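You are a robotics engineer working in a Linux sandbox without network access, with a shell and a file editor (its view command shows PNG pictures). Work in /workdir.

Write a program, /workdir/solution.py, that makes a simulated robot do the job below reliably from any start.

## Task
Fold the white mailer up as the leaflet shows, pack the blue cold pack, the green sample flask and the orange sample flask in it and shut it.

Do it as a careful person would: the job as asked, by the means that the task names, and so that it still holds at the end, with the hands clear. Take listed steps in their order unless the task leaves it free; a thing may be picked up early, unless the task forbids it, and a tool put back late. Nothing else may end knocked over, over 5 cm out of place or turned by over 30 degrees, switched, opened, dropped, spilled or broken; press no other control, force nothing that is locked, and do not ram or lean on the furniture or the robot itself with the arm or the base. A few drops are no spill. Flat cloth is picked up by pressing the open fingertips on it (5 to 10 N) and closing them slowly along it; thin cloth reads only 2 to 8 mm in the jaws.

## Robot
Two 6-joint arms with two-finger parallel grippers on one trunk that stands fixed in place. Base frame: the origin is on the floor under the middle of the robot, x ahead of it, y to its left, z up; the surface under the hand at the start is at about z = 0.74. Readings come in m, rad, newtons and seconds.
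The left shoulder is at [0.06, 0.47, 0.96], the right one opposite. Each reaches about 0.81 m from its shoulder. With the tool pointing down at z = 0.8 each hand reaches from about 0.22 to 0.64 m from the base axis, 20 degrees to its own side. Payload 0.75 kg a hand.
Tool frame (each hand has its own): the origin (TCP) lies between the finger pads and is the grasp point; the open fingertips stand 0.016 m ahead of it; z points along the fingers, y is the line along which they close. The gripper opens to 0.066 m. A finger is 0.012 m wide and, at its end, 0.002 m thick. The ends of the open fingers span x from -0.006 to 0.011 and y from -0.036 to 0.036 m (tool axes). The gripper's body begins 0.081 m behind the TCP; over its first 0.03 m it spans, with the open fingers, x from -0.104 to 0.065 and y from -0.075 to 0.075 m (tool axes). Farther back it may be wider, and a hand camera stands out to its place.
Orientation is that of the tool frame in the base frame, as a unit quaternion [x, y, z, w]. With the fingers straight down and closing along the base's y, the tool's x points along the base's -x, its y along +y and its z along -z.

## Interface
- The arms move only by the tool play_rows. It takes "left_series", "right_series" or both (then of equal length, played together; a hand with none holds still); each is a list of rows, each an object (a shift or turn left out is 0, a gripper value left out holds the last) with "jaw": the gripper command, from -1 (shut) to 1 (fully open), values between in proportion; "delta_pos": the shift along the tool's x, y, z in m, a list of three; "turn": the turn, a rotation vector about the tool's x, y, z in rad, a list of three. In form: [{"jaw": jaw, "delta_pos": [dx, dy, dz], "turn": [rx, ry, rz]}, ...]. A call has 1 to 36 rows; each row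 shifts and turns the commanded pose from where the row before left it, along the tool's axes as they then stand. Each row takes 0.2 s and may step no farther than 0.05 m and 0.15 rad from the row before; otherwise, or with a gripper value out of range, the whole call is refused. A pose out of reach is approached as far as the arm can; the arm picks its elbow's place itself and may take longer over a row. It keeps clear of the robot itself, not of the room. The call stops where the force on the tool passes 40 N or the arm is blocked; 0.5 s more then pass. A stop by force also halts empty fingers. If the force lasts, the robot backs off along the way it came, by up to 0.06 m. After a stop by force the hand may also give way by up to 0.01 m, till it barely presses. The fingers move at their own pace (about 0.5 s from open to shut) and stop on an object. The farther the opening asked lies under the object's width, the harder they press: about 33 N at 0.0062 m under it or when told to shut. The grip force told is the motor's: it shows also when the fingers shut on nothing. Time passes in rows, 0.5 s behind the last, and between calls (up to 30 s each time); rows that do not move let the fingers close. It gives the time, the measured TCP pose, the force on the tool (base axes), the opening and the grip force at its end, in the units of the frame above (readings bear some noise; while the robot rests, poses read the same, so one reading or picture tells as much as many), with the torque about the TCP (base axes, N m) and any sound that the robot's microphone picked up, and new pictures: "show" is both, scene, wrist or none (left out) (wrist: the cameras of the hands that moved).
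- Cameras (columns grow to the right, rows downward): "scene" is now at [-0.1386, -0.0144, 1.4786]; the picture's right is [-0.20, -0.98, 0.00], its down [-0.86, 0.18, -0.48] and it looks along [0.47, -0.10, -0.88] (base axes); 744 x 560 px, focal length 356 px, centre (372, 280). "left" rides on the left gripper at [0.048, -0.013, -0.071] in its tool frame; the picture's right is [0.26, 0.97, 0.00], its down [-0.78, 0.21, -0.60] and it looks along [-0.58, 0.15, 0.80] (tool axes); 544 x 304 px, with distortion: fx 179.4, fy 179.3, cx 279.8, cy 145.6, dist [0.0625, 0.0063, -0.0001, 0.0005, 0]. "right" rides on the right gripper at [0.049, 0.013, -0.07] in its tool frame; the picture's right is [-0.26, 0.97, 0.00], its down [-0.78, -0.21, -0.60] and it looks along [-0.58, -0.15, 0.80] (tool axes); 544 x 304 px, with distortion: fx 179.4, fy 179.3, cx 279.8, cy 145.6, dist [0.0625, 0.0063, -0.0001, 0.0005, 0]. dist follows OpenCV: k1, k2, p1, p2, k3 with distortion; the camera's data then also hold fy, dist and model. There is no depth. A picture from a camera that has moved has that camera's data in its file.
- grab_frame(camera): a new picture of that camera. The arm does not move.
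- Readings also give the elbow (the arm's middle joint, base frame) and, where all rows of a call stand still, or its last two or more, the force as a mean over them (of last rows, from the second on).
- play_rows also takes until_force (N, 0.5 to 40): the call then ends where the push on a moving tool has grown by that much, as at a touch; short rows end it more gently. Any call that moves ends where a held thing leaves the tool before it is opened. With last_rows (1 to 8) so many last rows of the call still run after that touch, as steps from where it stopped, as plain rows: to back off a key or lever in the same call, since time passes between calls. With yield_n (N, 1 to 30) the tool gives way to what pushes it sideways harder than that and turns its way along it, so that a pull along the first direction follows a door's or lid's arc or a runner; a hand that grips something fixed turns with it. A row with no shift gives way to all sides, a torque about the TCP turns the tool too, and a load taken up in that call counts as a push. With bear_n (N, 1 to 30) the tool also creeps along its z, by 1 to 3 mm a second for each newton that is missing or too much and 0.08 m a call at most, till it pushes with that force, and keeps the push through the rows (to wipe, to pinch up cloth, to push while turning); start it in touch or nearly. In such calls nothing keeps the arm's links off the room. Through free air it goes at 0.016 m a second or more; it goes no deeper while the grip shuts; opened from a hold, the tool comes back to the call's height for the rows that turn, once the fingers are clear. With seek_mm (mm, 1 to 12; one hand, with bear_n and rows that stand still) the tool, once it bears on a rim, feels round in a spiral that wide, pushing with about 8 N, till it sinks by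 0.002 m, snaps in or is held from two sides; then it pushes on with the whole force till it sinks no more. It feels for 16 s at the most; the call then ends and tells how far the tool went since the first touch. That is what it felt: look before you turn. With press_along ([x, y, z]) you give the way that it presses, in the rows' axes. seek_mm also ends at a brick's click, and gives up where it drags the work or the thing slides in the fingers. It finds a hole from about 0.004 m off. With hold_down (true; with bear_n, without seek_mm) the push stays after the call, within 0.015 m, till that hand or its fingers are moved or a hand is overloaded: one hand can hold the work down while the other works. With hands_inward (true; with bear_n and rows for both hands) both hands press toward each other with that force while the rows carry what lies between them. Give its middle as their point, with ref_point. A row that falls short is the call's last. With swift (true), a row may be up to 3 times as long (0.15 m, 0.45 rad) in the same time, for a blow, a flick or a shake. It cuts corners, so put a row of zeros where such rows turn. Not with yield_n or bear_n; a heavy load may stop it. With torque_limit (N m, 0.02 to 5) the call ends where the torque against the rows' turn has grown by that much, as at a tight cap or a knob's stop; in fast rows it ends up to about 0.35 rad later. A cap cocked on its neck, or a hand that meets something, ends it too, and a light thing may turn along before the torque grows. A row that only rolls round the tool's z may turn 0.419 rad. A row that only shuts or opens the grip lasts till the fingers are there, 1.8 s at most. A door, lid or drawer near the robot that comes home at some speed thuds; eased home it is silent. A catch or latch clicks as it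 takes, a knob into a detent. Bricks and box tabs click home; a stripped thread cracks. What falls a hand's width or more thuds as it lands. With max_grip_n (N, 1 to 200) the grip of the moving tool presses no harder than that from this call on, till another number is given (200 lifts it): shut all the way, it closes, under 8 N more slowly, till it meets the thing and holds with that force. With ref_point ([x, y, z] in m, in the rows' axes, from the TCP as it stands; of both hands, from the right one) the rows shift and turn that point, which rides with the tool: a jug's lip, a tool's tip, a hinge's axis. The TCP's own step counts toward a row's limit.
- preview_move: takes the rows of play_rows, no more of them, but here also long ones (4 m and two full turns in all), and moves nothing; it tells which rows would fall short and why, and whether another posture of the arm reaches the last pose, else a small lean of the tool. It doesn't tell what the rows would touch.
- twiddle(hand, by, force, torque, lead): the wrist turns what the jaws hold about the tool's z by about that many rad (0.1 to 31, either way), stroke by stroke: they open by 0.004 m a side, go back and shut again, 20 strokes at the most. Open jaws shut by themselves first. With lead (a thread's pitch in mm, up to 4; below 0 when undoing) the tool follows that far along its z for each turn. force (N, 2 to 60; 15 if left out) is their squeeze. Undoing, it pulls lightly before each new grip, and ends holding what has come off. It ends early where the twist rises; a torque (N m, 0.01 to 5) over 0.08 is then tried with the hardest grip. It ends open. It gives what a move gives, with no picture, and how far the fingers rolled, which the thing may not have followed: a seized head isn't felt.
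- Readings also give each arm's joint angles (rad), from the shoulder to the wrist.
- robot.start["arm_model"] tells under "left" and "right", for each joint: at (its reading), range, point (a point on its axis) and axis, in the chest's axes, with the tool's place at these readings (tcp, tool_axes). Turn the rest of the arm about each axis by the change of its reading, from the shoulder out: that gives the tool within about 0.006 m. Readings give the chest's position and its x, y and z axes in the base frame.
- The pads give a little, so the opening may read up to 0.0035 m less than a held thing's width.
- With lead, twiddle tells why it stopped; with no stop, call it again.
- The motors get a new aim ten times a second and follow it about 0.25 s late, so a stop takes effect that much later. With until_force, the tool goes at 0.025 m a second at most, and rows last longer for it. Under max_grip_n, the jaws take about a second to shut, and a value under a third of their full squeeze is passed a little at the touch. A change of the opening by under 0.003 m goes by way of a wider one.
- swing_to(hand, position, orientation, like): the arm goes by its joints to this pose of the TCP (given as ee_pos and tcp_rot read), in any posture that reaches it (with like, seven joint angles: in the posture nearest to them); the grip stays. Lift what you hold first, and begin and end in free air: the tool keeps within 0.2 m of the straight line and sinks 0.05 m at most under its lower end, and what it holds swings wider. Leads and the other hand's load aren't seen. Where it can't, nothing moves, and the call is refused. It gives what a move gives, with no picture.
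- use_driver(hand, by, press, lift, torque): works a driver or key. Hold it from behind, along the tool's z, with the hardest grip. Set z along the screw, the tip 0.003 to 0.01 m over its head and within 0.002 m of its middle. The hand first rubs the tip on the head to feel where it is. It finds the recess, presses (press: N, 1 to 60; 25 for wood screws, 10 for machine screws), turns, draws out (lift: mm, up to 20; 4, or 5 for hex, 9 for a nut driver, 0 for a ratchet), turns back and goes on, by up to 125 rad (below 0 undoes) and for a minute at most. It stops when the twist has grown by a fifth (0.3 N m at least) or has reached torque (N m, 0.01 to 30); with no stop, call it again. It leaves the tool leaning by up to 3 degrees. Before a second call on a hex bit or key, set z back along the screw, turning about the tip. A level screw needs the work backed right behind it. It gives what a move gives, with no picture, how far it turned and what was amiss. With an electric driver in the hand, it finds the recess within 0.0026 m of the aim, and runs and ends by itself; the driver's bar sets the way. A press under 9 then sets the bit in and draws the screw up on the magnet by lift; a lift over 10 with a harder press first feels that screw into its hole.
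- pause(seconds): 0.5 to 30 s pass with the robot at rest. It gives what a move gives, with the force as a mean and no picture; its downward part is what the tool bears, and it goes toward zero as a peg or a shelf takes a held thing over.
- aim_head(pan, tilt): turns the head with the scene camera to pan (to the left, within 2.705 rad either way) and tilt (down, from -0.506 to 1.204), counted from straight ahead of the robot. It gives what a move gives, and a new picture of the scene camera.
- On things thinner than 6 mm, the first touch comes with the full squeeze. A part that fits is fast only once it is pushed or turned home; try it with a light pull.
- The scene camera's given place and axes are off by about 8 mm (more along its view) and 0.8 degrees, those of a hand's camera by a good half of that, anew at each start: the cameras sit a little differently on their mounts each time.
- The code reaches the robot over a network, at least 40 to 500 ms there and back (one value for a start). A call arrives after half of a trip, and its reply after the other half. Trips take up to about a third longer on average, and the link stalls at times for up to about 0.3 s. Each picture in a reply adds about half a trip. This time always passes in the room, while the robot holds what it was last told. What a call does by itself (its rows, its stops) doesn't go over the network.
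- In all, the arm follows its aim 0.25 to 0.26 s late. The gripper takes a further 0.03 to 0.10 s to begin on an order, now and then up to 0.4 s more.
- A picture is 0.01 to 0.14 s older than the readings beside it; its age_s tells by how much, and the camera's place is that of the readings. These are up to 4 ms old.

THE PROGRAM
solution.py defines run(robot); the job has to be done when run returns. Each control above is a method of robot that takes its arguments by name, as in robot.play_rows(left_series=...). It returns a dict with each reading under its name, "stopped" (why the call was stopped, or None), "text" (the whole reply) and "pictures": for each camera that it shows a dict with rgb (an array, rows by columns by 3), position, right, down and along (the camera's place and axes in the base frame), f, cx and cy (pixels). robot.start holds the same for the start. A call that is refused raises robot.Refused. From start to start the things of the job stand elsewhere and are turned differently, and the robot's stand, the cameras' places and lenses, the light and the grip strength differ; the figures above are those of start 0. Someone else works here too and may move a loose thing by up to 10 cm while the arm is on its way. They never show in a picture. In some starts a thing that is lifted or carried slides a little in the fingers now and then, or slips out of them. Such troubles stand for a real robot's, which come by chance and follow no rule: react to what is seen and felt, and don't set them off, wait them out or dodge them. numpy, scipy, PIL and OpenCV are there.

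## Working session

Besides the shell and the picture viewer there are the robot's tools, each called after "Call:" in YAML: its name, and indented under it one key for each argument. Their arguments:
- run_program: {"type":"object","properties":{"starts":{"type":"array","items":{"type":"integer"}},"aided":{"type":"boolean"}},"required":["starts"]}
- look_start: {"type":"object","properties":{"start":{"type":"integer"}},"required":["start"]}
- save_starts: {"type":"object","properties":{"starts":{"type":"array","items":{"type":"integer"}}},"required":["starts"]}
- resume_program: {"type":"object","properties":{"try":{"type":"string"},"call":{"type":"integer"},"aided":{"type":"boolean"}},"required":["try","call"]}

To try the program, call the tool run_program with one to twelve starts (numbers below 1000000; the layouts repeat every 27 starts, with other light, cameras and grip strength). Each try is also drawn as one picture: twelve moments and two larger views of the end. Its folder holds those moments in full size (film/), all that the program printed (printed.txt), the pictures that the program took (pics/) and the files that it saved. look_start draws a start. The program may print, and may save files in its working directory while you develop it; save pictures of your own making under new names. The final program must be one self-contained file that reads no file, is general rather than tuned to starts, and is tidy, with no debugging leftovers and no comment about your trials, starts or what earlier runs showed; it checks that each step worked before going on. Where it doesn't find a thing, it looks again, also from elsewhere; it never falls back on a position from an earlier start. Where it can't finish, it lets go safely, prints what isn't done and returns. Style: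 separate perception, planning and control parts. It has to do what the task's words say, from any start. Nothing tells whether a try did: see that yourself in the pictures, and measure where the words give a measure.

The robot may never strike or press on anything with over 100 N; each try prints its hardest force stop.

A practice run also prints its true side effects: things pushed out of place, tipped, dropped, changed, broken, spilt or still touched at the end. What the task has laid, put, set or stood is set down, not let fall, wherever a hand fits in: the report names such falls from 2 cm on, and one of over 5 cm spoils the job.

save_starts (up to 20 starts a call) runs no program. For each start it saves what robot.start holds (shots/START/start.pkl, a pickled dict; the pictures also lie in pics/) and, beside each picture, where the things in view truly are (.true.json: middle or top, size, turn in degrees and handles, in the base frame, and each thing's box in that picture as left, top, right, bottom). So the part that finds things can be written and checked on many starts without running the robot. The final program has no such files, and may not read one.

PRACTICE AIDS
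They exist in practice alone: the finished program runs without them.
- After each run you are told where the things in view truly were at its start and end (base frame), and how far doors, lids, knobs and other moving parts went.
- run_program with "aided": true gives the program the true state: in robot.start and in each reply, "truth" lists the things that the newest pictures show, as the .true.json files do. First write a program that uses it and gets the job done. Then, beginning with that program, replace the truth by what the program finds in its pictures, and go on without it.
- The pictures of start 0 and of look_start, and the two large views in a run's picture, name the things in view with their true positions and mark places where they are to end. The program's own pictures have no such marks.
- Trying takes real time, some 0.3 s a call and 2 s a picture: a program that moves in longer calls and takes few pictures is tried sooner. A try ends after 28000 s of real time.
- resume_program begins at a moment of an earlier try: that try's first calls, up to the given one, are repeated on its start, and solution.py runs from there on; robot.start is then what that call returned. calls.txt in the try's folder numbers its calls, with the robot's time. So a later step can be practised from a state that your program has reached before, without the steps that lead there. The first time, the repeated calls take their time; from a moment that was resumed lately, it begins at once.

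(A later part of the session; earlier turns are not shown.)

Call:
run_program:
  starts: [2022,2023,2024,2025,2026,2041,2027,2028,2029,2030,2031,2032]
  aided: true

```text
start 2022: the program ran to its end; ended at 668 s after 435 calls; force stops 0; side effects: none; picture: runs/123_start2022/film.png
truly, at the start (base frame, m): white mailer middle [0.263, -0.212, 0.741], turned -85.0 degrees; blue cold pack middle [0.421, 0.094, 0.748], turned 29.0 degrees; white mailer inside top [0.267, -0.211, 0.743], turned -85.0 degrees; green sample flask middle [0.611, -0.046, 0.749], turned -76.0 degrees; orange sample flask middle [0.42, -0.44, 0.749], turned -63.0 degrees; white mailer left inner wall middle [0.245, 0.0, 0.741], turned to 0.0 degrees (shut 90.0, open 0.0); white mailer left wall top middle [0.248, -0.04, 0.741], turned to 0.0 degrees (shut 90.0, open 0.0); white mailer left outer wall middle [0.252, -0.081, 0.741], turned to -0.0 degrees (shut 90.0, open 0.0); white mailer left back ear middle [0.348, -0.088, 0.741], turned to 0.0 degrees (shut 90.0, open 0.0); white mailer left lid wing middle [0.444, -0.086, 0.741], turned to 0.0 degrees (shut 90.0, open 0.0); white mailer back wall middle [0.359, -0.204, 0.741], turned to -0.0 degrees (shut 90.0, open 0.0); white mailer right inner wall middle [0.28, -0.423, 0.741], turned to 0.0 degrees (shut 90.0, open 0.0); white mailer right wall top middle [0.277, -0.383, 0.741], turned to 0.0 degrees (shut 90.0, open 0.0); white mailer lid middle [0.454, -0.196, 0.741], turned to -0.0 degrees (shut 90.0, open 0.0); white mailer right outer wall middle [0.274, -0.342, 0.741], turned to -0.0 degrees (shut 90.0, open 0.0); white mailer right back ear middle [0.367, -0.32, 0.741], turned to 0.0 degrees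 (shut 90.0, open 0.0)
truly, at the end (base frame, m): blue cold pack middle [0.346, -0.123, 0.751], turned -5.0 degrees; green sample flask middle [0.354, -0.057, 0.752], turned -2.0 degrees; yellow cream spout middle [0.291, 0.262, 0.76], turned -55.0 degrees; white mailer left wall top middle [0.353, 0.002, 0.816], turned to 92.7 degrees (shut 90.0, open 0.0); white mailer left outer wall middle [0.353, 0.006, 0.779], turned to 89.6 degrees (shut 90.0, open 0.0); milk tank middle [0.515, 0.245, 0.782], turned -90.0 degrees; white mailer left inner wall middle [0.352, -0.001, 0.779], turned to 86.8 degrees (shut 90.0, open 0.0); white mailer left back ear middle [0.384, 0.001, 0.777], turned to 89.5 degrees (shut 90.0, open 0.0); white mailer right wall top middle [0.347, -0.178, 0.816], turned to 90.5 degrees (shut 90.0, open 0.0); orange float middle [0.325, 0.415, 0.75], turned -90.0 degrees; brass bowl nut middle [0.215, 0.4, 0.746], turned 180.0 degrees; white mailer right outer wall middle [0.347, -0.181, 0.779], turned to 89.6 degrees (shut 90.0, open 0.0); white mailer lid middle [0.35, -0.088, 0.814], turned to 91.3 degrees (shut 90.0, open 0.0); white mailer right inner wall middle [0.347, -0.174, 0.78], turned to 89.0 degrees (shut 90.0, open 0.0); white mailer right lid wing middle [0.349, -0.168, 0.786], turned to 93.5 degrees (shut 90.0, open 0.0); blue float chamber middle [0.47, 0.415, 0.758], turned -90.0 degrees
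truly, parts that move: white mailer left inner wall turns from 90 (shut) to 0 (open) degrees: 0 at the start, 0 to 110.2 on the way, 86.8 at the end; white mailer left wall top turns from 90 (shut) to 0 (open) degrees: 0 at the start, -0.9 to 98.1 on the way, 92.7 at the end; white mailer left outer wall turns from 90 (shut) to 0 (open) degrees: -0 at the start, -0.3 to 90.3 on the way, 89.6 at the end; white mailer left back ear turns from 90 (shut) to 0 (open) degrees: 0 at the start, -63.8 to 136.9 on the way, 89.5 at the end; white mailer left lid wing turns from 90 (shut) to 0 (open) degrees: 0 at the start, -8.9 to 172 on the way, 93.4 at the end; white mailer back wall turns from 90 (shut) to 0 (open) degrees: -0 at the start, -0.6 to 158.9 on the way, 91 at the end; white mailer right inner wall turns from 90 (shut) to 0 (open) degrees: 0 at the start, -0.3 to 110.5 on the way, 89 at the end; white mailer right wall top turns from 90 (shut) to 0 (open) degrees: 0 at the start, -0.3 to 95.6 on the way, 90.5 at the end

start 2023: the program ran to its end; ended at 900 s after 489 calls; force stops 0; side effects: none; picture: runs/123_start2023/film.png
truly, at the start (base frame, m): white mailer middle [0.281, -0.241, 0.741], turned -109.0 degrees; blue cold pack middle [0.377, 0.101, 0.748], turned 2.0 degrees; white mailer inside top [0.285, -0.243, 0.743], turned -109.0 degrees; green sample flask middle [0.468, -0.009, 0.749], turned -90.0 degrees; orange sample flask middle [0.555, -0.482, 0.749], turned -68.0 degrees; white mailer left inner wall middle [0.349, -0.041, 0.741], turned to 0.0 degrees (shut 90.0, open 0.0); white mailer left wall top middle [0.336, -0.079, 0.741], turned to 0.0 degrees (shut 90.0, open 0.0); white mailer left outer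 wall middle [0.323, -0.117, 0.741], turned to -0.0 degrees (shut 90.0, open 0.0); white mailer right back ear middle [0.334, -0.382, 0.741], turned to 0.0 degrees (shut 90.0, open 0.0); white mailer right lid wing middle [0.426, -0.407, 0.741], turned to 0.0 degrees (shut 90.0, open 0.0); white mailer back wall middle [0.372, -0.273, 0.741], turned to -0.0 degrees (shut 90.0, open 0.0); white mailer left front ear middle [0.228, -0.101, 0.741], turned to -0.0 degrees (shut 90.0, open 0.0); white mailer lid middle [0.462, -0.303, 0.741], turned to -0.0 degrees (shut 90.0, open 0.0); white mailer left back ear middle [0.409, -0.162, 0.741], turned to 0.0 degrees (shut 90.0, open 0.0); white mailer right outer wall middle [0.239, -0.365, 0.741], turned to -0.0 degrees (shut 90.0, open 0.0); white mailer right wall top middle [0.226, -0.404, 0.741], turned to 0.0 degrees (shut 90.0, open 0.0)
truly, at the end (base frame, m): white mailer middle [0.351, -0.088, 0.741], turned -89.0 degrees; blue cold pack middle [0.346, -0.117, 0.751], turned -1.0 degrees; green sample flask middle [0.346, -0.054, 0.752], turned 1.0 degrees; yellow cream spout middle [0.291, 0.262, 0.76], turned -55.0 degrees; white mailer left wall top middle [0.35, 0.002, 0.816], turned to 91.9 degrees (shut 90.0, open 0.0); white mailer left outer wall middle [0.35, 0.006, 0.779], turned to 89.6 degrees (shut 90.0, open 0.0); white mailer left inner wall middle [0.35, -0.002, 0.779], turned to 87.5 degrees (shut 90.0, open 0.0); milk tank middle [0.515, 0.245, 0.782], turned -90.0 degrees; white mailer right wall top middle [0.353, -0.178, 0.816], turned to 90.6 degrees (shut 90.0, open 0.0); orange float middle [0.325, 0.415, 0.75], turned -90.0 degrees; white mailer lid middle [0.354, -0.088, 0.814],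 turned to 93.6 degrees (shut 90.0, open 0.0); brass bowl nut middle [0.215, 0.4, 0.746], turned -180.0 degrees; white mailer right outer wall middle [0.353, -0.181, 0.779], turned to 89.6 degrees (shut 90.0, open 0.0); white mailer right inner wall middle [0.352, -0.174, 0.779], turned to 88.8 degrees (shut 90.0, open 0.0); white mailer right lid wing middle [0.357, -0.167, 0.786], turned to 95.4 degrees (shut 90.0, open 0.0); white mailer tuck flap middle [0.296, -0.089, 0.778], turned to 85.7 degrees (shut 90.0, open 0.0)
truly, parts that move: white mailer left inner wall turns from 90 (shut) to 0 (open) degrees: 0 at the start, 0 to 111.1 on the way, 87.5 at the end; white mailer left wall top turns from 90 (shut) to 0 (open) degrees: 0 at the start, -0.7 to 97.7 on the way, 91.9 at the end; white mailer left outer wall turns from 90 (shut) to 0 (open) degrees: -0 at the start, -0.7 to 90.4 on the way, 89.6 at the end; white mailer right back ear turns from 90 (shut) to 0 (open) degrees: 0 at the start, -61.7 to 150.6 on the way, 89.5 at the end; white mailer right lid wing turns from 90 (shut) to 0 (open) degrees: 0 at the start, -11.2 to 172 on the way, 95.4 at the end; white mailer back wall turns from 90 (shut) to 0 (open) degrees: -0 at the start, -1.1 to 158.1 on the way, 88.7 at the end; white mailer left front ear turns from 90 (shut) to 0 (open) degrees: -0 at the start, -0 to 156.5 on the way, 89.5 at the end; white mailer lid turns from 90 (shut) to 0 (open) degrees: -0 at the start, -23.2 to 93.7 on the way, 93.6 at the end

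start 2024: the program ran to its end; ended at 699 s after 459 calls; force stops 0; side effects: none; picture: runs/123_start2024/film.png
truly, at the start (base frame, m): white mailer middle [0.32, -0.253, 0.741], turned -88.0 degrees; blue cold pack middle [0.36, 0.106, 0.748], turned 9.0 degrees; white mailer inside top [0.324, -0.252, 0.743], turned -88.0 degrees; green sample flask middle [0.436, -0.045, 0.749], turned -82.0 degrees; orange sample flask middle [0.555, -0.473, 0.749], turned -74.0 degrees; white mailer left inner wall middle [0.313, -0.041, 0.741], turned to 0.0 degrees (shut 90.0, open 0.0); white mailer left wall top middle [0.314, -0.081, 0.741], turned to 0.0 degrees (shut 90.0, open 0.0); white mailer right outer wall middle [0.324, -0.383, 0.741], turned to -0.0 degrees (shut 90.0, open 0.0); white mailer left outer wall middle [0.316, -0.122, 0.741], turned to -0.0 degrees (shut 90.0, open 0.0); white mailer right back ear middle [0.419, -0.366, 0.741], turned to 0.0 degrees (shut 90.0, open 0.0); white mailer right wall top middle [0.326, -0.424, 0.741], turned to 0.0 degrees (shut 90.0, open 0.0); white mailer left back ear middle [0.411, -0.133, 0.741], turned to 0.0 degrees (shut 90.0, open 0.0); white mailer right front ear middle [0.229, -0.372, 0.741], turned to -0.0 degrees (shut 90.0, open 0.0); white mailer back wall middle [0.417, -0.249, 0.741], turned to -0.0 degrees (shut 90.0, open 0.0); white mailer front wall middle [0.224, -0.256, 0.741], turned to -0.0 degrees (shut 90.0, open 0.0); white mailer right inner wall middle [0.327, -0.465, 0.741], turned to 0.0 degrees (shut 90.0, open 0.0)
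truly, at the end (base frame, m): white mailer middle [0.35, -0.084, 0.741], turned -93.0 degrees; green sample flask middle [0.351, -0.056, 0.752], turned -4.0 degrees; yellow cream spout middle [0.291, 0.262, 0.76], turned -55.0 degrees; white mailer left wall top middle [0.355, 0.006, 0.816], turned to 91.9 degrees (shut 90.0, open 0.0); white mailer left outer wall middle [0.355, 0.01, 0.779], turned to 89.6 degrees (shut 90.0, open 0.0); white mailer left inner wall middle [0.354, 0.002, 0.779], turned to 87.5 degrees (shut 90.0, open 0.0); milk tank middle [0.515, 0.245, 0.782], turned -90.0 degrees; white mailer left back ear middle [0.39, 0.004, 0.78], turned to 89.5 degrees (shut 90.0, open 0.0); white mailer right wall top middle [0.345, -0.174, 0.817], turned to 89.7 degrees (shut 90.0, open 0.0); orange float middle [0.325, 0.415, 0.75], turned -90.0 degrees; brass bowl nut middle [0.215, 0.4, 0.746], turned -180.0 degrees; white mailer right outer wall middle [0.344, -0.177, 0.779], turned to 89.6 degrees (shut 90.0, open 0.0); white mailer right back ear middle [0.38, -0.176, 0.78], turned to 89.5 degrees (shut 90.0, open 0.0); white mailer lid middle [0.357, -0.084, 0.814], turned to 96.9 degrees (shut 90.0, open 0.0); white mailer right inner wall middle [0.345, -0.17, 0.78], turned to 89.8 degrees (shut 90.0, open 0.0); white mailer right lid wing middle [0.354, -0.165, 0.786], turned to 93.5 degrees (shut 90.0, open 0.0)
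truly, parts that move: white mailer left inner wall turns from 90 (shut) to 0 (open) degrees: 0 at the start, 0 to 110.4 on the way, 87.5 at the end; white mailer left wall top turns from 90 (shut) to 0 (open) degrees: 0 at the start, -1 to 94.8 on the way, 91.9 at the end; white mailer right outer wall turns from 90 (shut) to 0 (open) degrees: -0 at the start, -0.1 to 90.3 on the way, 89.6 at the end; white mailer left outer wall turns from 90 (shut) to 0 (open) degrees: -0 at the start, -0.4 to 90.3 on the way, 89.6 at the end; white mailer right back ear turns from 90 (shut) to 0 (open) degrees: 0 at the start, -69.3 to 144.7 on the way, 89.5 at the end; white mailer right wall top turns from 90 (shut) to 0 (open) degrees: 0 at the start, -0.2 to 94.9 on the way, 89.7 at the end; white mailer left back ear turns from 90 (shut) to 0 (open) degrees: 0 at the start, -69.3 to 140.3 on the way, 89.5 at the end; white mailer right front ear turns from 90 (shut) to 0 (open) degrees: -0 at the start, -0 to 148.7 on the way, 89.5 at the end

start 2025: the program ran to its end; ended at 756 s after 465 calls; force stops 0; side effects: none; picture: runs/123_start2025/film.png
truly, at the start (base frame, m): white mailer middle [0.268, -0.193, 0.741], turned -103.0 degrees; blue cold pack middle [0.342, 0.099, 0.748], turned -10.0 degrees; white mailer inside top [0.272, -0.194, 0.743], turned -103.0 degrees; green sample flask middle [0.441, 0.019, 0.749], turned -83.0 degrees; orange sample flask middle [0.483, -0.438, 0.749], turned -77.0 degrees; white mailer right back ear middle [0.336, -0.328, 0.741], turned to 0.0 degrees (shut 90.0, open 0.0); white mailer left inner wall middle [0.314, 0.014, 0.741], turned to 0.0 degrees (shut 90.0, open 0.0); white mailer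 right lid wing middle [0.431, -0.343, 0.741], turned to 0.0 degrees (shut 90.0, open 0.0); white mailer left wall top middle [0.306, -0.026, 0.741], turned to 0.0 degrees (shut 90.0, open 0.0); white mailer right wall top middle [0.231, -0.361, 0.741], turned to 0.0 degrees (shut 90.0, open 0.0); white mailer left outer wall middle [0.297, -0.066, 0.741], turned to -0.0 degrees (shut 90.0, open 0.0); white mailer right inner wall middle [0.222, -0.4, 0.741], turned to 0.0 degrees (shut 90.0, open 0.0); white mailer right outer wall middle [0.24, -0.321, 0.741], turned to -0.0 degrees (shut 90.0, open 0.0); white mailer left back ear middle [0.386, -0.101, 0.741], turned to 0.0 degrees (shut 90.0, open 0.0); white mailer back wall middle [0.362, -0.215, 0.741], turned to -0.0 degrees (shut 90.0, open 0.0); white mailer left front ear middle [0.201, -0.059, 0.741], turned to -0.0 degrees (shut 90.0, open 0.0)
truly, at the end (base frame, m): white mailer middle [0.361, -0.086, 0.741], turned -91.0 degrees; white mailer inside top [0.365, -0.087, 0.743], turned -91.0 degrees; green sample flask middle [0.356, -0.057, 0.752], turned -2.0 degrees; yellow cream spout middle [0.291, 0.262, 0.76], turned -55.0 degrees; white mailer left wall top middle [0.362, 0.004, 0.816], turned to 90.9 degrees (shut 90.0, open 0.0); white mailer left outer wall middle [0.362, 0.007, 0.779], turned to 89.6 degrees (shut 90.0, open 0.0); milk tank middle [0.515, 0.245, 0.782], turned -90.0 degrees; white mailer left back ear middle [0.395, 0.003, 0.778], turned to 89.5 degrees (shut 90.0, open 0.0); white mailer right wall top middle [0.359, -0.177, 0.817], turned to 88.6 degrees (shut 90.0, open 0.0); orange float middle [0.325, 0.415, 0.75], turned -90.0 degrees; white mailer right outer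 wall middle [0.359, -0.18, 0.779], turned to 89.6 degrees (shut 90.0, open 0.0); brass bowl nut middle [0.215, 0.4, 0.746], turned -180.0 degrees; white mailer lid middle [0.362, -0.087, 0.814], turned to 92.2 degrees (shut 90.0, open 0.0); white mailer right inner wall middle [0.359, -0.173, 0.78], turned to 90.9 degrees (shut 90.0, open 0.0); white mailer right lid wing middle [0.362, -0.167, 0.786], turned to 94.1 degrees (shut 90.0, open 0.0); blue float chamber middle [0.47, 0.415, 0.758], turned -90.0 degrees
truly, parts that move: white mailer right back ear turns from 90 (shut) to 0 (open) degrees: 0 at the start, -72.4 to 156.3 on the way, 89.5 at the end; white mailer left inner wall turns from 90 (shut) to 0 (open) degrees: 0 at the start, 0 to 109.9 on the way, 88.6 at the end; white mailer right lid wing turns from 90 (shut) to 0 (open) degrees: 0 at the start, -8.4 to 172 on the way, 94.1 at the end; white mailer left wall top turns from 90 (shut) to 0 (open) degrees: 0 at the start, -0.5 to 98 on the way, 90.9 at the end; white mailer right wall top turns from 90 (shut) to 0 (open) degrees: 0 at the start, -0.2 to 91 on the way, 88.6 at the end; white mailer left outer wall turns from 90 (shut) to 0 (open) degrees: -0 at the start, -0.6 to 90.3 on the way, 89.6 at the end; white mailer right inner wall turns from 90 (shut) to 0 (open) degrees: 0 at the start, -0.2 to 109.9 on the way, 90.9 at the end; white mailer right outer wall turns from 90 (shut) to 0 (open) degrees: -0 at the start, -0.6 to 90.3 on the way, 89.6 at the end

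start 2026: the program ran to its end; ended at 686 s after 455 calls; force stops 0; side effects: none; picture: runs/123_start2026/film.png
truly, at the start (base frame, m): white mailer middle [0.264, -0.191, 0.741], turned -86.0 degrees; blue cold pack middle [0.332, 0.105, 0.748], turned 13.0 degrees; white mailer inside top [0.268, -0.191, 0.743], turned -86.0 degrees; green sample flask middle [0.582, 0.0, 0.749], turned -74.0 degrees; orange sample flask middle [0.471, -0.399, 0.749], turned -113.0 degrees; white mailer left back ear middle [0.35, -0.068, 0.741], turned to 0.0 degrees (shut 90.0, open 0.0); white mailer left wall top middle [0.251, -0.02, 0.741], turned to 0.0 degrees (shut 90.0, open 0.0); white mailer left inner wall middle [0.248, 0.02, 0.741], turned to 0.0 degrees (shut 90.0, open 0.0); white mailer left lid wing middle [0.446, -0.067, 0.741], turned to 0.0 degrees (shut 90.0, open 0.0); white mailer left outer wall middle [0.254, -0.06, 0.741], turned to -0.0 degrees (shut 90.0, open 0.0); white mailer back wall middle [0.36, -0.184, 0.741], turned to -0.0 degrees (shut 90.0, open 0.0); white mailer lid middle [0.455, -0.176, 0.741], turned to -0.0 degrees (shut 90.0, open 0.0); white mailer right wall top middle [0.277, -0.362, 0.741], turned to 0.0 degrees (shut 90.0, open 0.0); white mailer right outer wall middle [0.274, -0.322, 0.741], turned to -0.0 degrees (shut 90.0, open 0.0); white mailer right inner wall middle [0.28, -0.402, 0.741], turned to 0.0 degrees (shut 90.0, open 0.0); white mailer right back ear middle [0.368, -0.3, 0.741], turned to 0.0 degrees (shut 90.0, open 0.0)
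truly, at the end (base frame, m): blue cold pack middle [0.347, -0.12, 0.751], turned -3.0 degrees; green sample flask middle [0.353, -0.056, 0.752], turned -3.0 degrees; yellow cream spout middle [0.291, 0.262, 0.76], turned -55.0 degrees; white mailer left wall top middle [0.352, 0.004, 0.816], turned to 92.2 degrees (shut 90.0, open 0.0); white mailer left outer wall middle [0.352, 0.007, 0.779], turned to 89.6 degrees (shut 90.0, open 0.0); white mailer left inner wall middle [0.352, 0.0, 0.779], turned to 87.2 degrees (shut 90.0, open 0.0); milk tank middle [0.515, 0.245, 0.782], turned -90.0 degrees; white mailer right wall top middle [0.347, -0.177, 0.816], turned to 90.9 degrees (shut 90.0, open 0.0); orange float middle [0.325, 0.415, 0.75], turned -90.0 degrees; white mailer lid middle [0.354, -0.087, 0.814], turned to 94.6 degrees (shut 90.0, open 0.0); brass bowl nut middle [0.215, 0.4, 0.746], turned -180.0 degrees; white mailer right outer wall middle [0.347, -0.18, 0.779], turned to 89.6 degrees (shut 90.0, open 0.0); white mailer right back ear middle [0.381, -0.177, 0.779], turned to 89.5 degrees (shut 90.0, open 0.0); white mailer right inner wall middle [0.347, -0.173, 0.779], turned to 88.5 degrees (shut 90.0, open 0.0); white mailer right lid wing middle [0.354, -0.167, 0.786], turned to 93.5 degrees (shut 90.0, open 0.0); blue float chamber middle [0.47, 0.415, 0.758], turned -90.0 degrees
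truly, parts that move: white mailer left back ear turns from 90 (shut) to 0 (open) degrees: 0 at the start, -71.5 to 140.4 on the way, 89.5 at the end; white mailer left wall top turns from 90 (shut) to 0 (open) degrees: 0 at the start, -1.2 to 98.2 on the way, 92.2 at the end; white mailer left inner wall turns from 90 (shut) to 0 (open) degrees: 0 at the start, 0 to 108.7 on the way, 87.2 at the end; white mailer left lid wing turns from 90 (shut) to 0 (open) degrees: 0 at the start, -8 to 172 on the way, 93.5 at the end; white mailer left outer wall turns from 90 (shut) to 0 (open) degrees: -0 at the start, -0.7 to 90.3 on the way, 89.6 at the end; white mailer back wall turns from 90 (shut) to 0 (open) degrees: -0 at the start, -0.5 to 160.9 on the way, 87.7 at the end; white mailer lid turns from 90 (shut) to 0 (open) degrees: -0 at the start, -22.3 to 94.6 on the way, 94.6 at the end; white mailer right wall top turns from 90 (shut) to 0 (open) degrees: 0 at the start, -0.2 to 95.6 on the way, 90.9 at the end

start 2041: the program ran to its end; ended at 736 s after 445 calls; force stops 0; side effects: none; picture: runs/123_start2041/film.png
truly, at the start (base frame, m): white mailer middle [0.282, -0.19, 0.741], turned -74.0 degrees; blue cold pack middle [0.41, 0.106, 0.748], turned -11.0 degrees; white mailer inside top [0.286, -0.189, 0.743], turned -74.0 degrees; green sample flask middle [0.511, 0.045, 0.749], turned -74.0 degrees; orange sample flask middle [0.501, -0.394, 0.749], turned -79.0 degrees; white mailer left back ear middle [0.341, -0.051, 0.741], turned to 0.0 degrees (shut 90.0, open 0.0); white mailer left lid wing middle [0.434, -0.03, 0.741], turned to 0.0 degrees (shut 90.0, open 0.0); white mailer left wall top middle [0.234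, -0.025, 0.741], turned to 0.0 degrees (shut 90.0, open 0.0); white mailer left inner wall middle [0.222, 0.014, 0.741], turned to 0.0 degrees (shut 90.0, open 0.0); white mailer left outer wall middle [0.245, -0.064, 0.741], turned to -0.0 degrees (shut 90.0, open 0.0); white mailer right back ear middle [0.406, -0.274, 0.741], turned to 0.0 degrees (shut 90.0, open 0.0); white mailer back wall middle [0.375, -0.162, 0.741], turned to -0.0 degrees (shut 90.0, open 0.0); white mailer right wall top middle [0.331, -0.355, 0.741], turned to 0.0 degrees (shut 90.0, open 0.0); white mailer right outer wall middle [0.319, -0.315, 0.741], turned to -0.0 degrees (shut 90.0, open 0.0); white mailer right lid wing middle [0.497, -0.241, 0.741], turned to 0.0 degrees (shut 90.0, open 0.0); white mailer right inner wall middle [0.342, -0.393, 0.741], turned to 0.0 degrees (shut 90.0, open 0.0)
truly, at the end (base frame, m): white mailer middle [0.349, -0.085, 0.741], turned -91.0 degrees; green sample flask middle [0.352, -0.053, 0.752], turned 0.0 degrees; yellow cream spout middle [0.291, 0.262, 0.76], turned -55.0 degrees; white mailer left wall top middle [0.35, 0.006, 0.816], turned to 91.7 degrees (shut 90.0, open 0.0); white mailer left outer wall middle [0.35, 0.009, 0.779], turned to 89.6 degrees (shut 90.0, open 0.0); white mailer left inner wall middle [0.35, 0.002, 0.779], turned to 87.8 degrees (shut 90.0, open 0.0); milk tank middle [0.515, 0.245, 0.782], turned -90.0 degrees; white mailer left back ear middle [0.384, 0.005, 0.779], turned to 89.5 degrees (shut 90.0, open 0.0); white mailer right wall top middle [0.348, -0.175, 0.816], turned to 90.4 degrees (shut 90.0, open 0.0); orange float middle [0.325, 0.415, 0.75], turned -90.0 degrees; brass bowl nut middle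 [0.215, 0.4, 0.746], turned -180.0 degrees; white mailer right outer wall middle [0.348, -0.178, 0.779], turned to 89.6 degrees (shut 90.0, open 0.0); white mailer lid middle [0.354, -0.085, 0.814], turned to 95.0 degrees (shut 90.0, open 0.0); white mailer right inner wall middle [0.348, -0.171, 0.78], turned to 89.1 degrees (shut 90.0, open 0.0); white mailer right lid wing middle [0.355, -0.164, 0.786], turned to 94.7 degrees (shut 90.0, open 0.0); blue float chamber middle [0.47, 0.415, 0.758], turned -90.0 degrees
truly, parts that move: white mailer left back ear turns from 90 (shut) to 0 (open) degrees: 0 at the start, -69.2 to 136.1 on the way, 89.5 at the end; white mailer left lid wing turns from 90 (shut) to 0 (open) degrees: 0 at the start, -5.7 to 172 on the way, 94.2 at the end; white mailer left wall top turns from 90 (shut) to 0 (open) degrees: 0 at the start, -0.4 to 98.2 on the way, 91.7 at the end; white mailer left inner wall turns from 90 (shut) to 0 (open) degrees: 0 at the start, -0.1 to 110.5 on the way, 87.8 at the end; white mailer left outer wall turns from 90 (shut) to 0 (open) degrees: -0 at the start, -1.2 to 90.3 on the way, 89.6 at the end; white mailer right back ear turns from 90 (shut) to 0 (open) degrees: 0 at the start, -69.2 to 152.6 on the way, 89.5 at the end; white mailer back wall turns from 90 (shut) to 0 (open) degrees: -0 at the start, -0.6 to 160.3 on the way, 87.3 at the end; white mailer right wall top turns from 90 (shut) to 0 (open) degrees: 0 at the start, -0.2 to 96.6 on the way, 90.4 at the end

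start 2027: the program ran to its end; ended at 688 s after 438 calls; force stops 0; side effects: none; picture: runs/123_start2027/film.png
truly, at the start (base frame, m): white mailer middle [0.281, -0.218, 0.741], turned -87.0 degrees; blue cold pack middle [0.355, 0.085, 0.748], turned -21.0 degrees; white mailer inside top [0.285, -0.218, 0.743], turned -87.0 degrees; green sample flask middle [0.485, 0.019, 0.749], turned -100.0 degrees; orange sample flask middle [0.426, -0.479, 0.749], turned -120.0 degrees; white mailer left inner wall middle [0.27, -0.006, 0.741], turned to 0.0 degrees (shut 90.0, open 0.0); white mailer left wall top middle [0.272, -0.046, 0.741], turned to 0.0 degrees (shut 90.0, open 0.0); white mailer left outer wall middle [0.274, -0.087, 0.741], turned to -0.0 degrees (shut 90.0, open 0.0); white mailer left back ear middle [0.37, -0.097, 0.741], turned to 0.0 degrees (shut 90.0, open 0.0); white mailer left lid wing middle [0.466, -0.098, 0.741], turned to 0.0 degrees (shut 90.0, open 0.0); white mailer back wall middle [0.378, -0.213, 0.741], turned to -0.0 degrees (shut 90.0, open 0.0); white mailer right back ear middle [0.382, -0.329, 0.741], turned to 0.0 degrees (shut 90.0, open 0.0); white mailer right outer wall middle [0.288, -0.349, 0.741], turned to -0.0 degrees (shut 90.0, open 0.0); white mailer front wall middle [0.185, -0.223, 0.741], turned to -0.0 degrees (shut 90.0, open 0.0); white mailer right wall top middle [0.29, -0.39, 0.741], turned to 0.0 degrees (shut 90.0, open 0.0); white mailer right inner wall middle [0.292, -0.43, 0.741], turned to 0.0 degrees (shut 90.0, open 0.0)
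truly, at the end (base frame, m): white mailer middle [0.355, -0.084, 0.741], turned -92.0 degrees; white mailer inside top [0.359, -0.084, 0.743], turned -92.0 degrees; green sample flask middle [0.358, -0.053, 0.752], turned -2.0 degrees; yellow cream spout middle [0.291, 0.262, 0.76], turned -55.0 degrees; white mailer left wall top middle [0.357, 0.007, 0.816], turned to 91.4 degrees (shut 90.0, open 0.0); white mailer left outer wall middle [0.357, 0.01, 0.779], turned to 89.6 degrees (shut 90.0, open 0.0); white mailer left inner wall middle [0.357, 0.003, 0.779], turned to 88.1 degrees (shut 90.0, open 0.0); white mailer left lid wing middle [0.36, -0.004, 0.786], turned to 93.8 degrees (shut 90.0, open 0.0); milk tank middle [0.515, 0.245, 0.782], turned -90.0 degrees; white mailer right wall top middle [0.352, -0.174, 0.816], turned to 90.4 degrees (shut 90.0, open 0.0); orange float middle [0.325, 0.415, 0.75], turned -90.0 degrees; brass bowl nut middle [0.215, 0.4, 0.746], turned 180.0 degrees; white mailer lid middle [0.356, -0.084, 0.814], turned to 92.1 degrees (shut 90.0, open 0.0); white mailer right outer wall middle [0.352, -0.177, 0.779], turned to 89.6 degrees (shut 90.0, open 0.0); white mailer right inner wall middle [0.352, -0.17, 0.78], turned to 89.1 degrees (shut 90.0, open 0.0); white mailer right lid wing middle [0.355, -0.164, 0.786], turned to 93.3 degrees (shut 90.0, open 0.0)
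truly, parts that move: white mailer left inner wall turns from 90 (shut) to 0 (open) degrees: 0 at the start, -0.2 to 110.4 on the way, 88.1 at the end; white mailer left wall top turns from 90 (shut) to 0 (open) degrees: 0 at the start, -0.7 to 97.4 on the way, 91.4 at the end; white mailer left outer wall turns from 90 (shut) to 0 (open) degrees: -0 at the start, -0.6 to 90.4 on the way, 89.6 at the end; white mailer left back ear turns from 90 (shut) to 0 (open) degrees: 0 at the start, -72 to 137.5 on the way, 89.5 at the end; white mailer left lid wing turns from 90 (shut) to 0 (open) degrees: 0 at the start, -10.2 to 172 on the way, 93.8 at the end; white mailer back wall turns from 90 (shut) to 0 (open) degrees: -0 at the start, -0.7 to 161 on the way, 90.2 at the end; white mailer right back ear turns from 90 (shut) to 0 (open) degrees: 0 at the start, -72 to 153.1 on the way, 89.5 at the end; white mailer right outer wall turns from 90 (shut) to 0 (open) degrees: -0 at the start, -0 to 90.3 on the way, 89.6 at the end

start 2028: the program ran to its end; ended at 703 s after 453 calls; force stops 0; side effects: none; picture: runs/123_start2028/film.png
truly, at the start (base frame, m): white mailer middle [0.251, -0.166, 0.741], turned -104.0 degrees; blue cold pack middle [0.414, 0.066, 0.748], turned -27.0 degrees; white mailer inside top [0.255, -0.167, 0.743], turned -104.0 degrees; green sample flask middle [0.525, 0.015, 0.749], turned -95.0 degrees; orange sample flask middle [0.566, -0.419, 0.749], turned -91.0 degrees; white mailer left wall top middle [0.293, 0.0, 0.741], turned to 0.0 degrees (shut 90.0, open 0.0); white mailer left inner wall middle [0.303, 0.039, 0.741], turned to 0.0 degrees (shut 90.0, open 0.0); white mailer left back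 ear middle [0.372, -0.077, 0.741], turned to 0.0 degrees (shut 90.0, open 0.0); white mailer left outer wall middle [0.283, -0.039, 0.741], turned to 0.0 degrees (shut 90.0, open 0.0); white mailer right back ear middle [0.315, -0.303, 0.741], turned to 0.0 degrees (shut 90.0, open 0.0); white mailer left lid wing middle [0.463, -0.106, 0.741], turned to 0.0 degrees (shut 90.0, open 0.0); white mailer right lid wing middle [0.409, -0.32, 0.741], turned to 0.0 degrees (shut 90.0, open 0.0); white mailer right outer wall middle [0.219, -0.294, 0.741], turned to 0.0 degrees (shut 90.0, open 0.0); white mailer back wall middle [0.345, -0.19, 0.741], turned to -0.0 degrees (shut 90.0, open 0.0); white mailer right wall top middle [0.209, -0.333, 0.741], turned to 0.0 degrees (shut 90.0, open 0.0); white mailer lid middle [0.437, -0.213, 0.741], turned to -0.0 degrees (shut 90.0, open 0.0)
truly, at the end (base frame, m): white mailer middle [0.358, -0.087, 0.741], turned -89.0 degrees; green sample flask middle [0.364, -0.057, 0.752], turned 2.0 degrees; yellow cream spout middle [0.291, 0.262, 0.76], turned -55.0 degrees; white mailer left wall top middle [0.357, 0.003, 0.816], turned to 92.4 degrees (shut 90.0, open 0.0); white mailer left outer wall middle [0.356, 0.006, 0.779], turned to 89.6 degrees (shut 90.0, open 0.0); milk tank middle [0.515, 0.245, 0.782], turned -90.0 degrees; white mailer left inner wall middle [0.357, -0.001, 0.779], turned to 87.0 degrees (shut 90.0, open 0.0); white mailer right wall top middle [0.36, -0.178, 0.816], turned to 91.0 degrees (shut 90.0, open 0.0); orange float middle [0.325, 0.415, 0.75], turned -90.0 degrees; brass bowl nut middle [0.215, 0.4, 0.746], turned 180.0 degrees; white mailer right outer wall middle [0.36, -0.181, 0.779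], turned to 89.6 degrees (shut 90.0, open 0.0); white mailer lid middle [0.361, -0.087, 0.814], turned to 93.2 degrees (shut 90.0, open 0.0); white mailer right inner wall middle [0.36, -0.174, 0.779], turned to 88.5 degrees (shut 90.0, open 0.0); white mailer right lid wing middle [0.364, -0.167, 0.786], turned to 93.8 degrees (shut 90.0, open 0.0); blue float chamber middle [0.47, 0.415, 0.758], turned -90.0 degrees; white mailer tuck flap middle [0.303, -0.088, 0.778], turned to 86.2 degrees (shut 90.0, open 0.0)
truly, parts that move: white mailer left wall top turns from 90 (shut) to 0 (open) degrees: 0 at the start, -0.6 to 98.2 on the way, 92.4 at the end; white mailer left inner wall turns from 90 (shut) to 0 (open) degrees: 0 at the start, -0.7 to 109.6 on the way, 87 at the end; white mailer left back ear turns from 90 (shut) to 0 (open) degrees: 0 at the start, -69.5 to 137.2 on the way, 89.5 at the end; white mailer left outer wall turns from 90 (shut) to 0 (open) degrees: 0 at the start, -0.5 to 90.3 on the way, 89.6 at the end; white mailer right back ear turns from 90 (shut) to 0 (open) degrees: 0 at the start, -69.5 to 151.8 on the way, 89.5 at the end; white mailer left lid wing turns from 90 (shut) to 0 (open) degrees: 0 at the start, -8.7 to 172 on the way, 93.8 at the end; white mailer right lid wing turns from 90 (shut) to 0 (open) degrees: 0 at the start, -9.2 to 172 on the way, 93.8 at the end; white mailer right outer wall turns from 90 (shut) to 0 (open) degrees: 0 at the start, 0 to 90.3 on the way, 89.6 at the end

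start 2029: the program ran to its end; ended at 816 s after 457 calls; force stops 0; side effects: none; picture: runs/123_start2029/film.png
truly, at the start (base frame, m): white mailer middle [0.281, -0.23, 0.741], turned -76.0 degrees; blue cold pack middle [0.406, 0.1, 0.748], turned -18.0 degrees; white mailer inside top [0.285, -0.229, 0.743], turned -76.0 degrees; green sample flask middle [0.523, 0.026, 0.749], turned -53.0 degrees; orange sample flask middle [0.432, -0.425, 0.749], turned -99.0 degrees; white mailer left inner wall middle [0.231, -0.024, 0.741], turned to 0.0 degrees (shut 90.0, open 0.0); white mailer left wall top middle [0.24, -0.063, 0.741], turned to 0.0 degrees (shut 90.0, open 0.0); white mailer left outer wall middle [0.25, -0.102, 0.741], turned to -0.0 degrees (shut 90.0, open 0.0); white mailer left back ear middle [0.346, -0.094, 0.741], turned to 0.0 degrees (shut 90.0, open 0.0); white mailer right wall top middle [0.322, -0.397, 0.741], turned to 0.0 degrees (shut 90.0, open 0.0); white mailer right back ear middle [0.402, -0.32, 0.741], turned to 0.0 degrees (shut 90.0, open 0.0); white mailer right inner wall middle [0.332, -0.436, 0.741], turned to 0.0 degrees (shut 90.0, open 0.0); white mailer right outer wall middle [0.313, -0.357, 0.741], turned to -0.0 degrees (shut 90.0, open 0.0); white mailer left lid wing middle [0.441, -0.077, 0.741], turned to 0.0 degrees (shut 90.0, open 0.0); white mailer right lid wing middle [0.493, -0.291, 0.741], turned to 0.0 degrees (shut 90.0, open 0.0); white mailer right front ear middle [0.217, -0.365, 0.741], turned to -0.0 degrees (shut 90.0, open 0.0)
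truly, at the end (base frame, m): white mailer middle [0.356, -0.086, 0.741], turned -92.0 degrees; green sample flask middle [0.362, -0.056, 0.752], turned -2.0 degrees; yellow cream spout middle [0.291, 0.262, 0.76], turned -55.0 degrees; white mailer left wall top middle [0.36, 0.004, 0.816], turned to 91.0 degrees (shut 90.0, open 0.0); white mailer left outer wall middle [0.36, 0.007, 0.779], turned to 89.6 degrees (shut 90.0, open 0.0); milk tank middle [0.515, 0.245, 0.782], turned -90.0 degrees; white mailer left inner wall middle [0.359, 0.0, 0.779], turned to 88.4 degrees (shut 90.0, open 0.0); white mailer left lid wing middle [0.364, -0.007, 0.786], turned to 95.0 degrees (shut 90.0, open 0.0); white mailer left back ear middle [0.393, 0.003, 0.778], turned to 89.5 degrees (shut 90.0, open 0.0); white mailer right wall top middle [0.353, -0.176, 0.817], turned to 89.3 degrees (shut 90.0, open 0.0); orange float middle [0.325, 0.415, 0.75], turned -90.0 degrees; brass bowl nut middle [0.215, 0.4, 0.746], turned -180.0 degrees; white mailer lid middle [0.359, -0.086, 0.814], turned to 93.6 degrees (shut 90.0, open 0.0); white mailer right outer wall middle [0.353, -0.18, 0.779], turned to 89.6 degrees (shut 90.0, open 0.0); white mailer right inner wall middle [0.353, -0.172, 0.78], turned to 90.1 degrees (shut 90.0, open 0.0); white mailer right lid wing middle [0.358, -0.166, 0.786], turned to 95.0 degrees (shut 90.0, open 0.0)
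truly, parts that move: white mailer left inner wall turns from 90 (shut) to 0 (open) degrees: 0 at the start, 0 to 110.7 on the way, 88.4 at the end; white mailer left wall top turns from 90 (shut) to 0 (open) degrees: 0 at the start, -0.4 to 94.8 on the way, 91 at the end; white mailer left outer wall turns from 90 (shut) to 0 (open) degrees: -0 at the start, -1 to 90.4 on the way, 89.6 at the end; white mailer left back ear turns from 90 (shut) to 0 (open) degrees: 0 at the start, -66.5 to 139.4 on the way, 89.5 at the end; white mailer right wall top turns from 90 (shut) to 0 (open) degrees: 0 at the start, -0.2 to 95.7 on the way, 89.3 at the end; white mailer right back ear turns from 90 (shut) to 0 (open) degrees: 0 at the start, -66.5 to 153.9 on the way, 89.5 at the end; white mailer right inner wall turns from 90 (shut) to 0 (open) degrees: 0 at the start, -0.2 to 110.3 on the way, 90.1 at the end; white mailer right outer wall turns from 90 (shut) to 0 (open) degrees: -0 at the start, -0.1 to 90.3 on the way, 89.6 at the end

start 2030: the program ran to its end; ended at 776 s after 454 calls; force stops 0; side effects: none; picture: runs/123_start2030/film.png
truly, at the start (base frame, m): white mailer middle [0.253, -0.186, 0.741], turned -78.0 degrees; blue cold pack middle [0.399, 0.07, 0.748], turned -16.0 degrees; white mailer inside top [0.257, -0.185, 0.743], turned -78.0 degrees; green sample flask middle [0.589, 0.01, 0.749], turned -73.0 degrees; orange sample flask middle [0.437, -0.397, 0.749], turned -132.0 degrees; white mailer left back ear middle [0.321, -0.052, 0.741], turned to 0.0 degrees (shut 90.0, open 0.0); white mailer left lid wing middle [0.416, -0.038, 0.741], turned to 0.0 degrees (shut 90.0, open 0.0); white mailer right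 inner wall middle [0.299, -0.393, 0.741], turned to 0.0 degrees (shut 90.0, open 0.0); white mailer right wall top middle [0.29, -0.354, 0.741], turned to 0.0 degrees (shut 90.0, open 0.0); white mailer left wall top middle [0.216, -0.019, 0.741], turned to 0.0 degrees (shut 90.0, open 0.0); white mailer left inner wall middle [0.207, 0.021, 0.741], turned to 0.0 degrees (shut 90.0, open 0.0); white mailer right back ear middle [0.371, -0.279, 0.741], turned to 0.0 degrees (shut 90.0, open 0.0); white mailer left outer wall middle [0.225, -0.058, 0.741], turned to -0.0 degrees (shut 90.0, open 0.0); white mailer right outer wall middle [0.282, -0.314, 0.741], turned to -0.0 degrees (shut 90.0, open 0.0); white mailer back wall middle [0.348, -0.165, 0.741], turned to -0.0 degrees (shut 90.0, open 0.0); white mailer lid middle [0.44, -0.145, 0.741], turned to -0.0 degrees (shut 90.0, open 0.0)
truly, at the end (base frame, m): green sample flask middle [0.355, -0.052, 0.752], turned -1.0 degrees; orange sample flask middle [0.356, -0.106, 0.769], turned 0.0 degrees; yellow cream spout middle [0.291, 0.262, 0.76], turned -55.0 degrees; white mailer left wall top middle [0.355, 0.009, 0.816], turned to 92.3 degrees (shut 90.0, open 0.0); white mailer left outer wall middle [0.355, 0.012, 0.779], turned to 89.6 degrees (shut 90.0, open 0.0); white mailer left inner wall middle [0.355, 0.005, 0.779], turned to 87.2 degrees (shut 90.0, open 0.0); milk tank middle [0.515, 0.245, 0.782], turned -90.0 degrees; orange float middle [0.325, 0.415, 0.75], turned -90.0 degrees; white mailer right wall top middle [0.349, -0.172, 0.817], turned to 90.3 degrees (shut 90.0, open 0.0); brass bowl nut middle [0.215, 0.4, 0.746], turned 180.0 degrees; white mailer lid middle [0.358, -0.082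, 0.814], turned to 95.2 degrees (shut 90.0, open 0.0); white mailer right outer wall middle [0.349, -0.175, 0.779], turned to 89.6 degrees (shut 90.0, open 0.0); white mailer right inner wall middle [0.349, -0.168, 0.78], turned to 89.1 degrees (shut 90.0, open 0.0); white mailer right lid wing middle [0.357, -0.162, 0.786], turned to 94.2 degrees (shut 90.0, open 0.0); blue float chamber middle [0.47, 0.415, 0.758], turned -90.0 degrees; white mailer tuck flap middle [0.298, -0.08, 0.778], turned to 84.0 degrees (shut 90.0, open 0.0)
truly, parts that move: white mailer left back ear turns from 90 (shut) to 0 (open) degrees: 0 at the start, -70.7 to 137.1 on the way, 89.5 at the end; white mailer left lid wing turns from 90 (shut) to 0 (open) degrees: 0 at the start, -10.1 to 172 on the way, 94.5 at the end; white mailer right inner wall turns from 90 (shut) to 0 (open) degrees: 0 at the start, -0.2 to 110.5 on the way, 89.1 at the end; white mailer right wall top turns from 90 (shut) to 0 (open) degrees: 0 at the start, -0.2 to 95.7 on the way, 90.3 at the end; white mailer left wall top turns from 90 (shut) to 0 (open) degrees: 0 at the start, -1.3 to 98 on the way, 92.3 at the end; white mailer left inner wall turns from 90 (shut) to 0 (open) degrees: 0 at the start, 0 to 110.2 on the way, 87.2 at the end; white mailer right back ear turns from 90 (shut) to 0 (open) degrees: 0 at the start, -70.7 to 150.4 on the way, 89.5 at the end; white mailer left outer wall turns from 90 (shut) to 0 (open) degrees: -0 at the start, -0.3 to 90.4 on the way, 89.6 at the end

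start 2031: the program ran to its end; ended at 745 s after 452 calls; force stops 0; side effects: none; picture: runs/123_start2031/film.png
truly, at the start (base frame, m): white mailer middle [0.263, -0.204, 0.741], turned -91.0 degrees; blue cold pack middle [0.353, 0.103, 0.748], turned -2.0 degrees; white mailer inside top [0.267, -0.204, 0.743], turned -91.0 degrees; green sample flask middle [0.52, 0.022, 0.749], turned -88.0 degrees; orange sample flask middle [0.414, -0.417, 0.749], turned -76.0 degrees; white mailer left inner wall middle [0.268, 0.008, 0.741], turned to 0.0 degrees (shut 90.0, open 0.0); white mailer left wall top middle [0.267, -0.032, 0.741], turned to 0.0 degrees (shut 90.0, open 0.0); white mailer left back ear middle [0.36, -0.089, 0.741], turned to 0.0 degrees (shut 90.0, open 0.0); white mailer left outer wall middle [0.266, -0.073, 0.741], turned to -0.0 degrees (shut 90.0, open 0.0); white mailer left lid wing middle [0.456, -0.098, 0.741], turned to 0.0 degrees (shut 90.0, open 0.0); white mailer back wall middle [0.359, -0.206, 0.741], turned to -0.0 degrees (shut 90.0, open 0.0); white mailer lid middle [0.454, -0.208, 0.741], turned to -0.0 degrees (shut 90.0, open 0.0); white mailer right lid wing middle [0.451, -0.318, 0.741], turned to 0.0 degrees (shut 90.0, open 0.0); white mailer right back ear middle [0.355, -0.322, 0.741], turned to 0.0 degrees (shut 90.0, open 0.0); white mailer right inner wall middle [0.258, -0.416, 0.741], turned to 0.0 degrees (shut 90.0, open 0.0); milk tank middle [0.515, 0.245, 0.782], turned -90.0 degrees
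truly, at the end (base frame, m): white mailer middle [0.353, -0.082, 0.741], turned -91.0 degrees; green sample flask middle [0.362, -0.051, 0.752], turned -1.0 degrees; yellow cream spout middle [0.291, 0.262, 0.76], turned -55.0 degrees; white mailer left wall top middle [0.355, 0.008, 0.816], turned to 91.2 degrees (shut 90.0, open 0.0); white mailer left outer wall middle [0.355, 0.011, 0.779], turned to 89.6 degrees (shut 90.0, open 0.0); white mailer left inner wall middle [0.355, 0.004, 0.779], turned to 88.2 degrees (shut 90.0, open 0.0); milk tank middle [0.515, 0.245, 0.782], turned -90.0 degrees; orange float middle [0.325, 0.415, 0.75], turned -90.0 degrees; white mailer right wall top middle [0.351, -0.173, 0.816], turned to 90.4 degrees (shut 90.0, open 0.0); brass bowl nut middle [0.215, 0.4, 0.746], turned 180.0 degrees; white mailer lid middle [0.356, -0.082, 0.814], turned to 93.5 degrees (shut 90.0, open 0.0); white mailer right outer wall middle [0.351, -0.176, 0.779], turned to 89.6 degrees (shut 90.0, open 0.0); white mailer right inner wall middle [0.351, -0.169, 0.78], turned to 89.1 degrees (shut 90.0, open 0.0); white mailer right lid wing middle [0.356, -0.162, 0.786], turned to 94.3 degrees (shut 90.0, open 0.0); blue float chamber middle [0.47, 0.415, 0.758], turned -90.0 degrees; white mailer tuck flap middle [0.298, -0.081, 0.778], turned to 85.8 degrees (shut 90.0, open 0.0)
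truly, parts that move: white mailer left inner wall turns from 90 (shut) to 0 (open) degrees: 0 at the start, 0 to 110 on the way, 88.2 at the end; white mailer left wall top turns from 90 (shut) to 0 (open) degrees: 0 at the start, -0.5 to 97.6 on the way, 91.2 at the end; white mailer left back ear turns from 90 (shut) to 0 (open) degrees: 0 at the start, -70 to 139 on the way, 89.5 at the end; white mailer left outer wall turns from 90 (shut) to 0 (open) degrees: -0 at the start, -0.9 to 90.4 on the way, 89.6 at the end; white mailer left lid wing turns from 90 (shut) to 0 (open) degrees: 0 at the start, -4.7 to 172 on the way, 94.2 at the end; white mailer back wall turns from 90 (shut) to 0 (open) degrees: -0 at the start, -1.1 to 160.4 on the way, 88.8 at the end; white mailer lid turns from 90 (shut) to 0 (open) degrees: -0 at the start, -21 to 93.6 on the way, 93.5 at the end; white mailer right lid wing turns from 90 (shut) to 0 (open) degrees: 0 at the start, -6.5 to 172 on the way, 94.3 at the end

start 2032: the program ran to its end; ended at 758 s after 472 calls; force stops 0; side effects: none; picture: runs/123_start2032/film.png
truly, at the start (base frame, m): white mailer middle [0.264, -0.211, 0.741], turned -109.0 degrees; blue cold pack middle [0.339, 0.108, 0.748], turned 8.0 degrees; white mailer inside top [0.268, -0.212, 0.743], turned -109.0 degrees; green sample flask middle [0.528, -0.074, 0.749], turned -98.0 degrees; orange sample flask middle [0.515, -0.454, 0.749], turned -75.0 degrees; white mailer left wall top middle [0.319, -0.048, 0.741], turned to 0.0 degrees (shut 90.0, open 0.0); white mailer left inner wall middle [0.332, -0.01, 0.741], turned to 0.0 degrees (shut 90.0, open 0.0); white mailer left outer wall middle [0.306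, -0.087, 0.741], turned to -0.0 degrees (shut 90.0, open 0.0); white mailer left front ear middle [0.211, -0.07, 0.741], turned to -0.0 degrees (shut 90.0, open 0.0); white mailer right back ear middle [0.318, -0.352, 0.741], turned to 0.0 degrees (shut 90.0, open 0.0); white mailer right lid wing middle [0.411, -0.376, 0.741], turned to 0.0 degrees (shut 90.0, open 0.0); white mailer left back ear middle [0.392, -0.131, 0.741], turned to 0.0 degrees (shut 90.0, open 0.0); white mailer right outer wall middle [0.223, -0.335, 0.741], turned to -0.0 degrees (shut 90.0, open 0.0); white mailer right inner wall middle [0.197, -0.412, 0.741], turned to 0.0 degrees (shut 90.0, open 0.0); white mailer front wall middle [0.173, -0.18, 0.741], turned to -0.0 degrees (shut 90.0, open 0.0); white mailer lid middle [0.446, -0.272, 0.741], turned to -0.0 degrees (shut 90.0, open 0.0)
truly, at the end (base frame, m): white mailer middle [0.351, -0.092, 0.741], turned -94.0 degrees; green sample flask middle [0.352, -0.061, 0.752], turned -4.0 degrees; orange sample flask middle [0.356, -0.115, 0.769], turned -3.0 degrees; yellow cream spout middle [0.291, 0.262, 0.76], turned -55.0 degrees; white mailer left wall top middle [0.358, -0.002, 0.816], turned to 92.2 degrees (shut 90.0, open 0.0); white mailer left outer wall middle [0.358, 0.001, 0.779], turned to 89.6 degrees (shut 90.0, open 0.0); milk tank middle [0.515, 0.245, 0.782], turned -90.0 degrees; white mailer left inner wall middle [0.357, -0.006, 0.779], turned to 87.2 degrees (shut 90.0, open 0.0); white mailer right wall top middle [0.345, -0.182, 0.816], turned to 91.1 degrees (shut 90.0, open 0.0); orange float middle [0.325, 0.415, 0.75], turned -90.0 degrees; white mailer right outer wall middle [0.345, -0.185, 0.779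], turned to 89.6 degrees (shut 90.0, open 0.0); brass bowl nut middle [0.215, 0.4, 0.746], turned -180.0 degrees; white mailer lid middle [0.356, -0.092, 0.814], turned to 94.5 degrees (shut 90.0, open 0.0); white mailer right inner wall middle [0.346, -0.178, 0.779], turned to 88.4 degrees (shut 90.0, open 0.0); white mailer right lid wing middle [0.352, -0.172, 0.786], turned to 93.6 degrees (shut 90.0, open 0.0); blue float chamber middle [0.47, 0.415, 0.758], turned -90.0 degrees
truly, parts that move: white mailer left wall top turns from 90 (shut) to 0 (open) degrees: 0 at the start, -0.2 to 97.9 on the way, 92.2 at the end; white mailer left inner wall turns from 90 (shut) to 0 (open) degrees: 0 at the start, -0.3 to 110.4 on the way, 87.2 at the end; white mailer left outer wall turns from 90 (shut) to 0 (open) degrees: -0 at the start, -0.5 to 90.4 on the way, 89.6 at the end; white mailer left front ear turns from 90 (shut) to 0 (open) degrees: -0 at the start, -0 to 157.5 on the way, 89.5 at the end; white mailer right back ear turns from 90 (shut) to 0 (open) degrees: 0 at the start, -72.9 to 154.9 on the way, 89.5 at the end; white mailer right lid wing turns from 90 (shut) to 0 (open) degrees: 0 at the start, -7.1 to 172 on the way, 93.6 at the end; white mailer left back ear turns from 90 (shut) to 0 (open) degrees: 0 at the start, -72.9 to 140.8 on the way, 89.5 at the end; white mailer right outer wall turns from 90 (shut) to 0 (open) degrees: -0 at the start, -0.1 to 90.3 on the way, 89.6 at the end
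```

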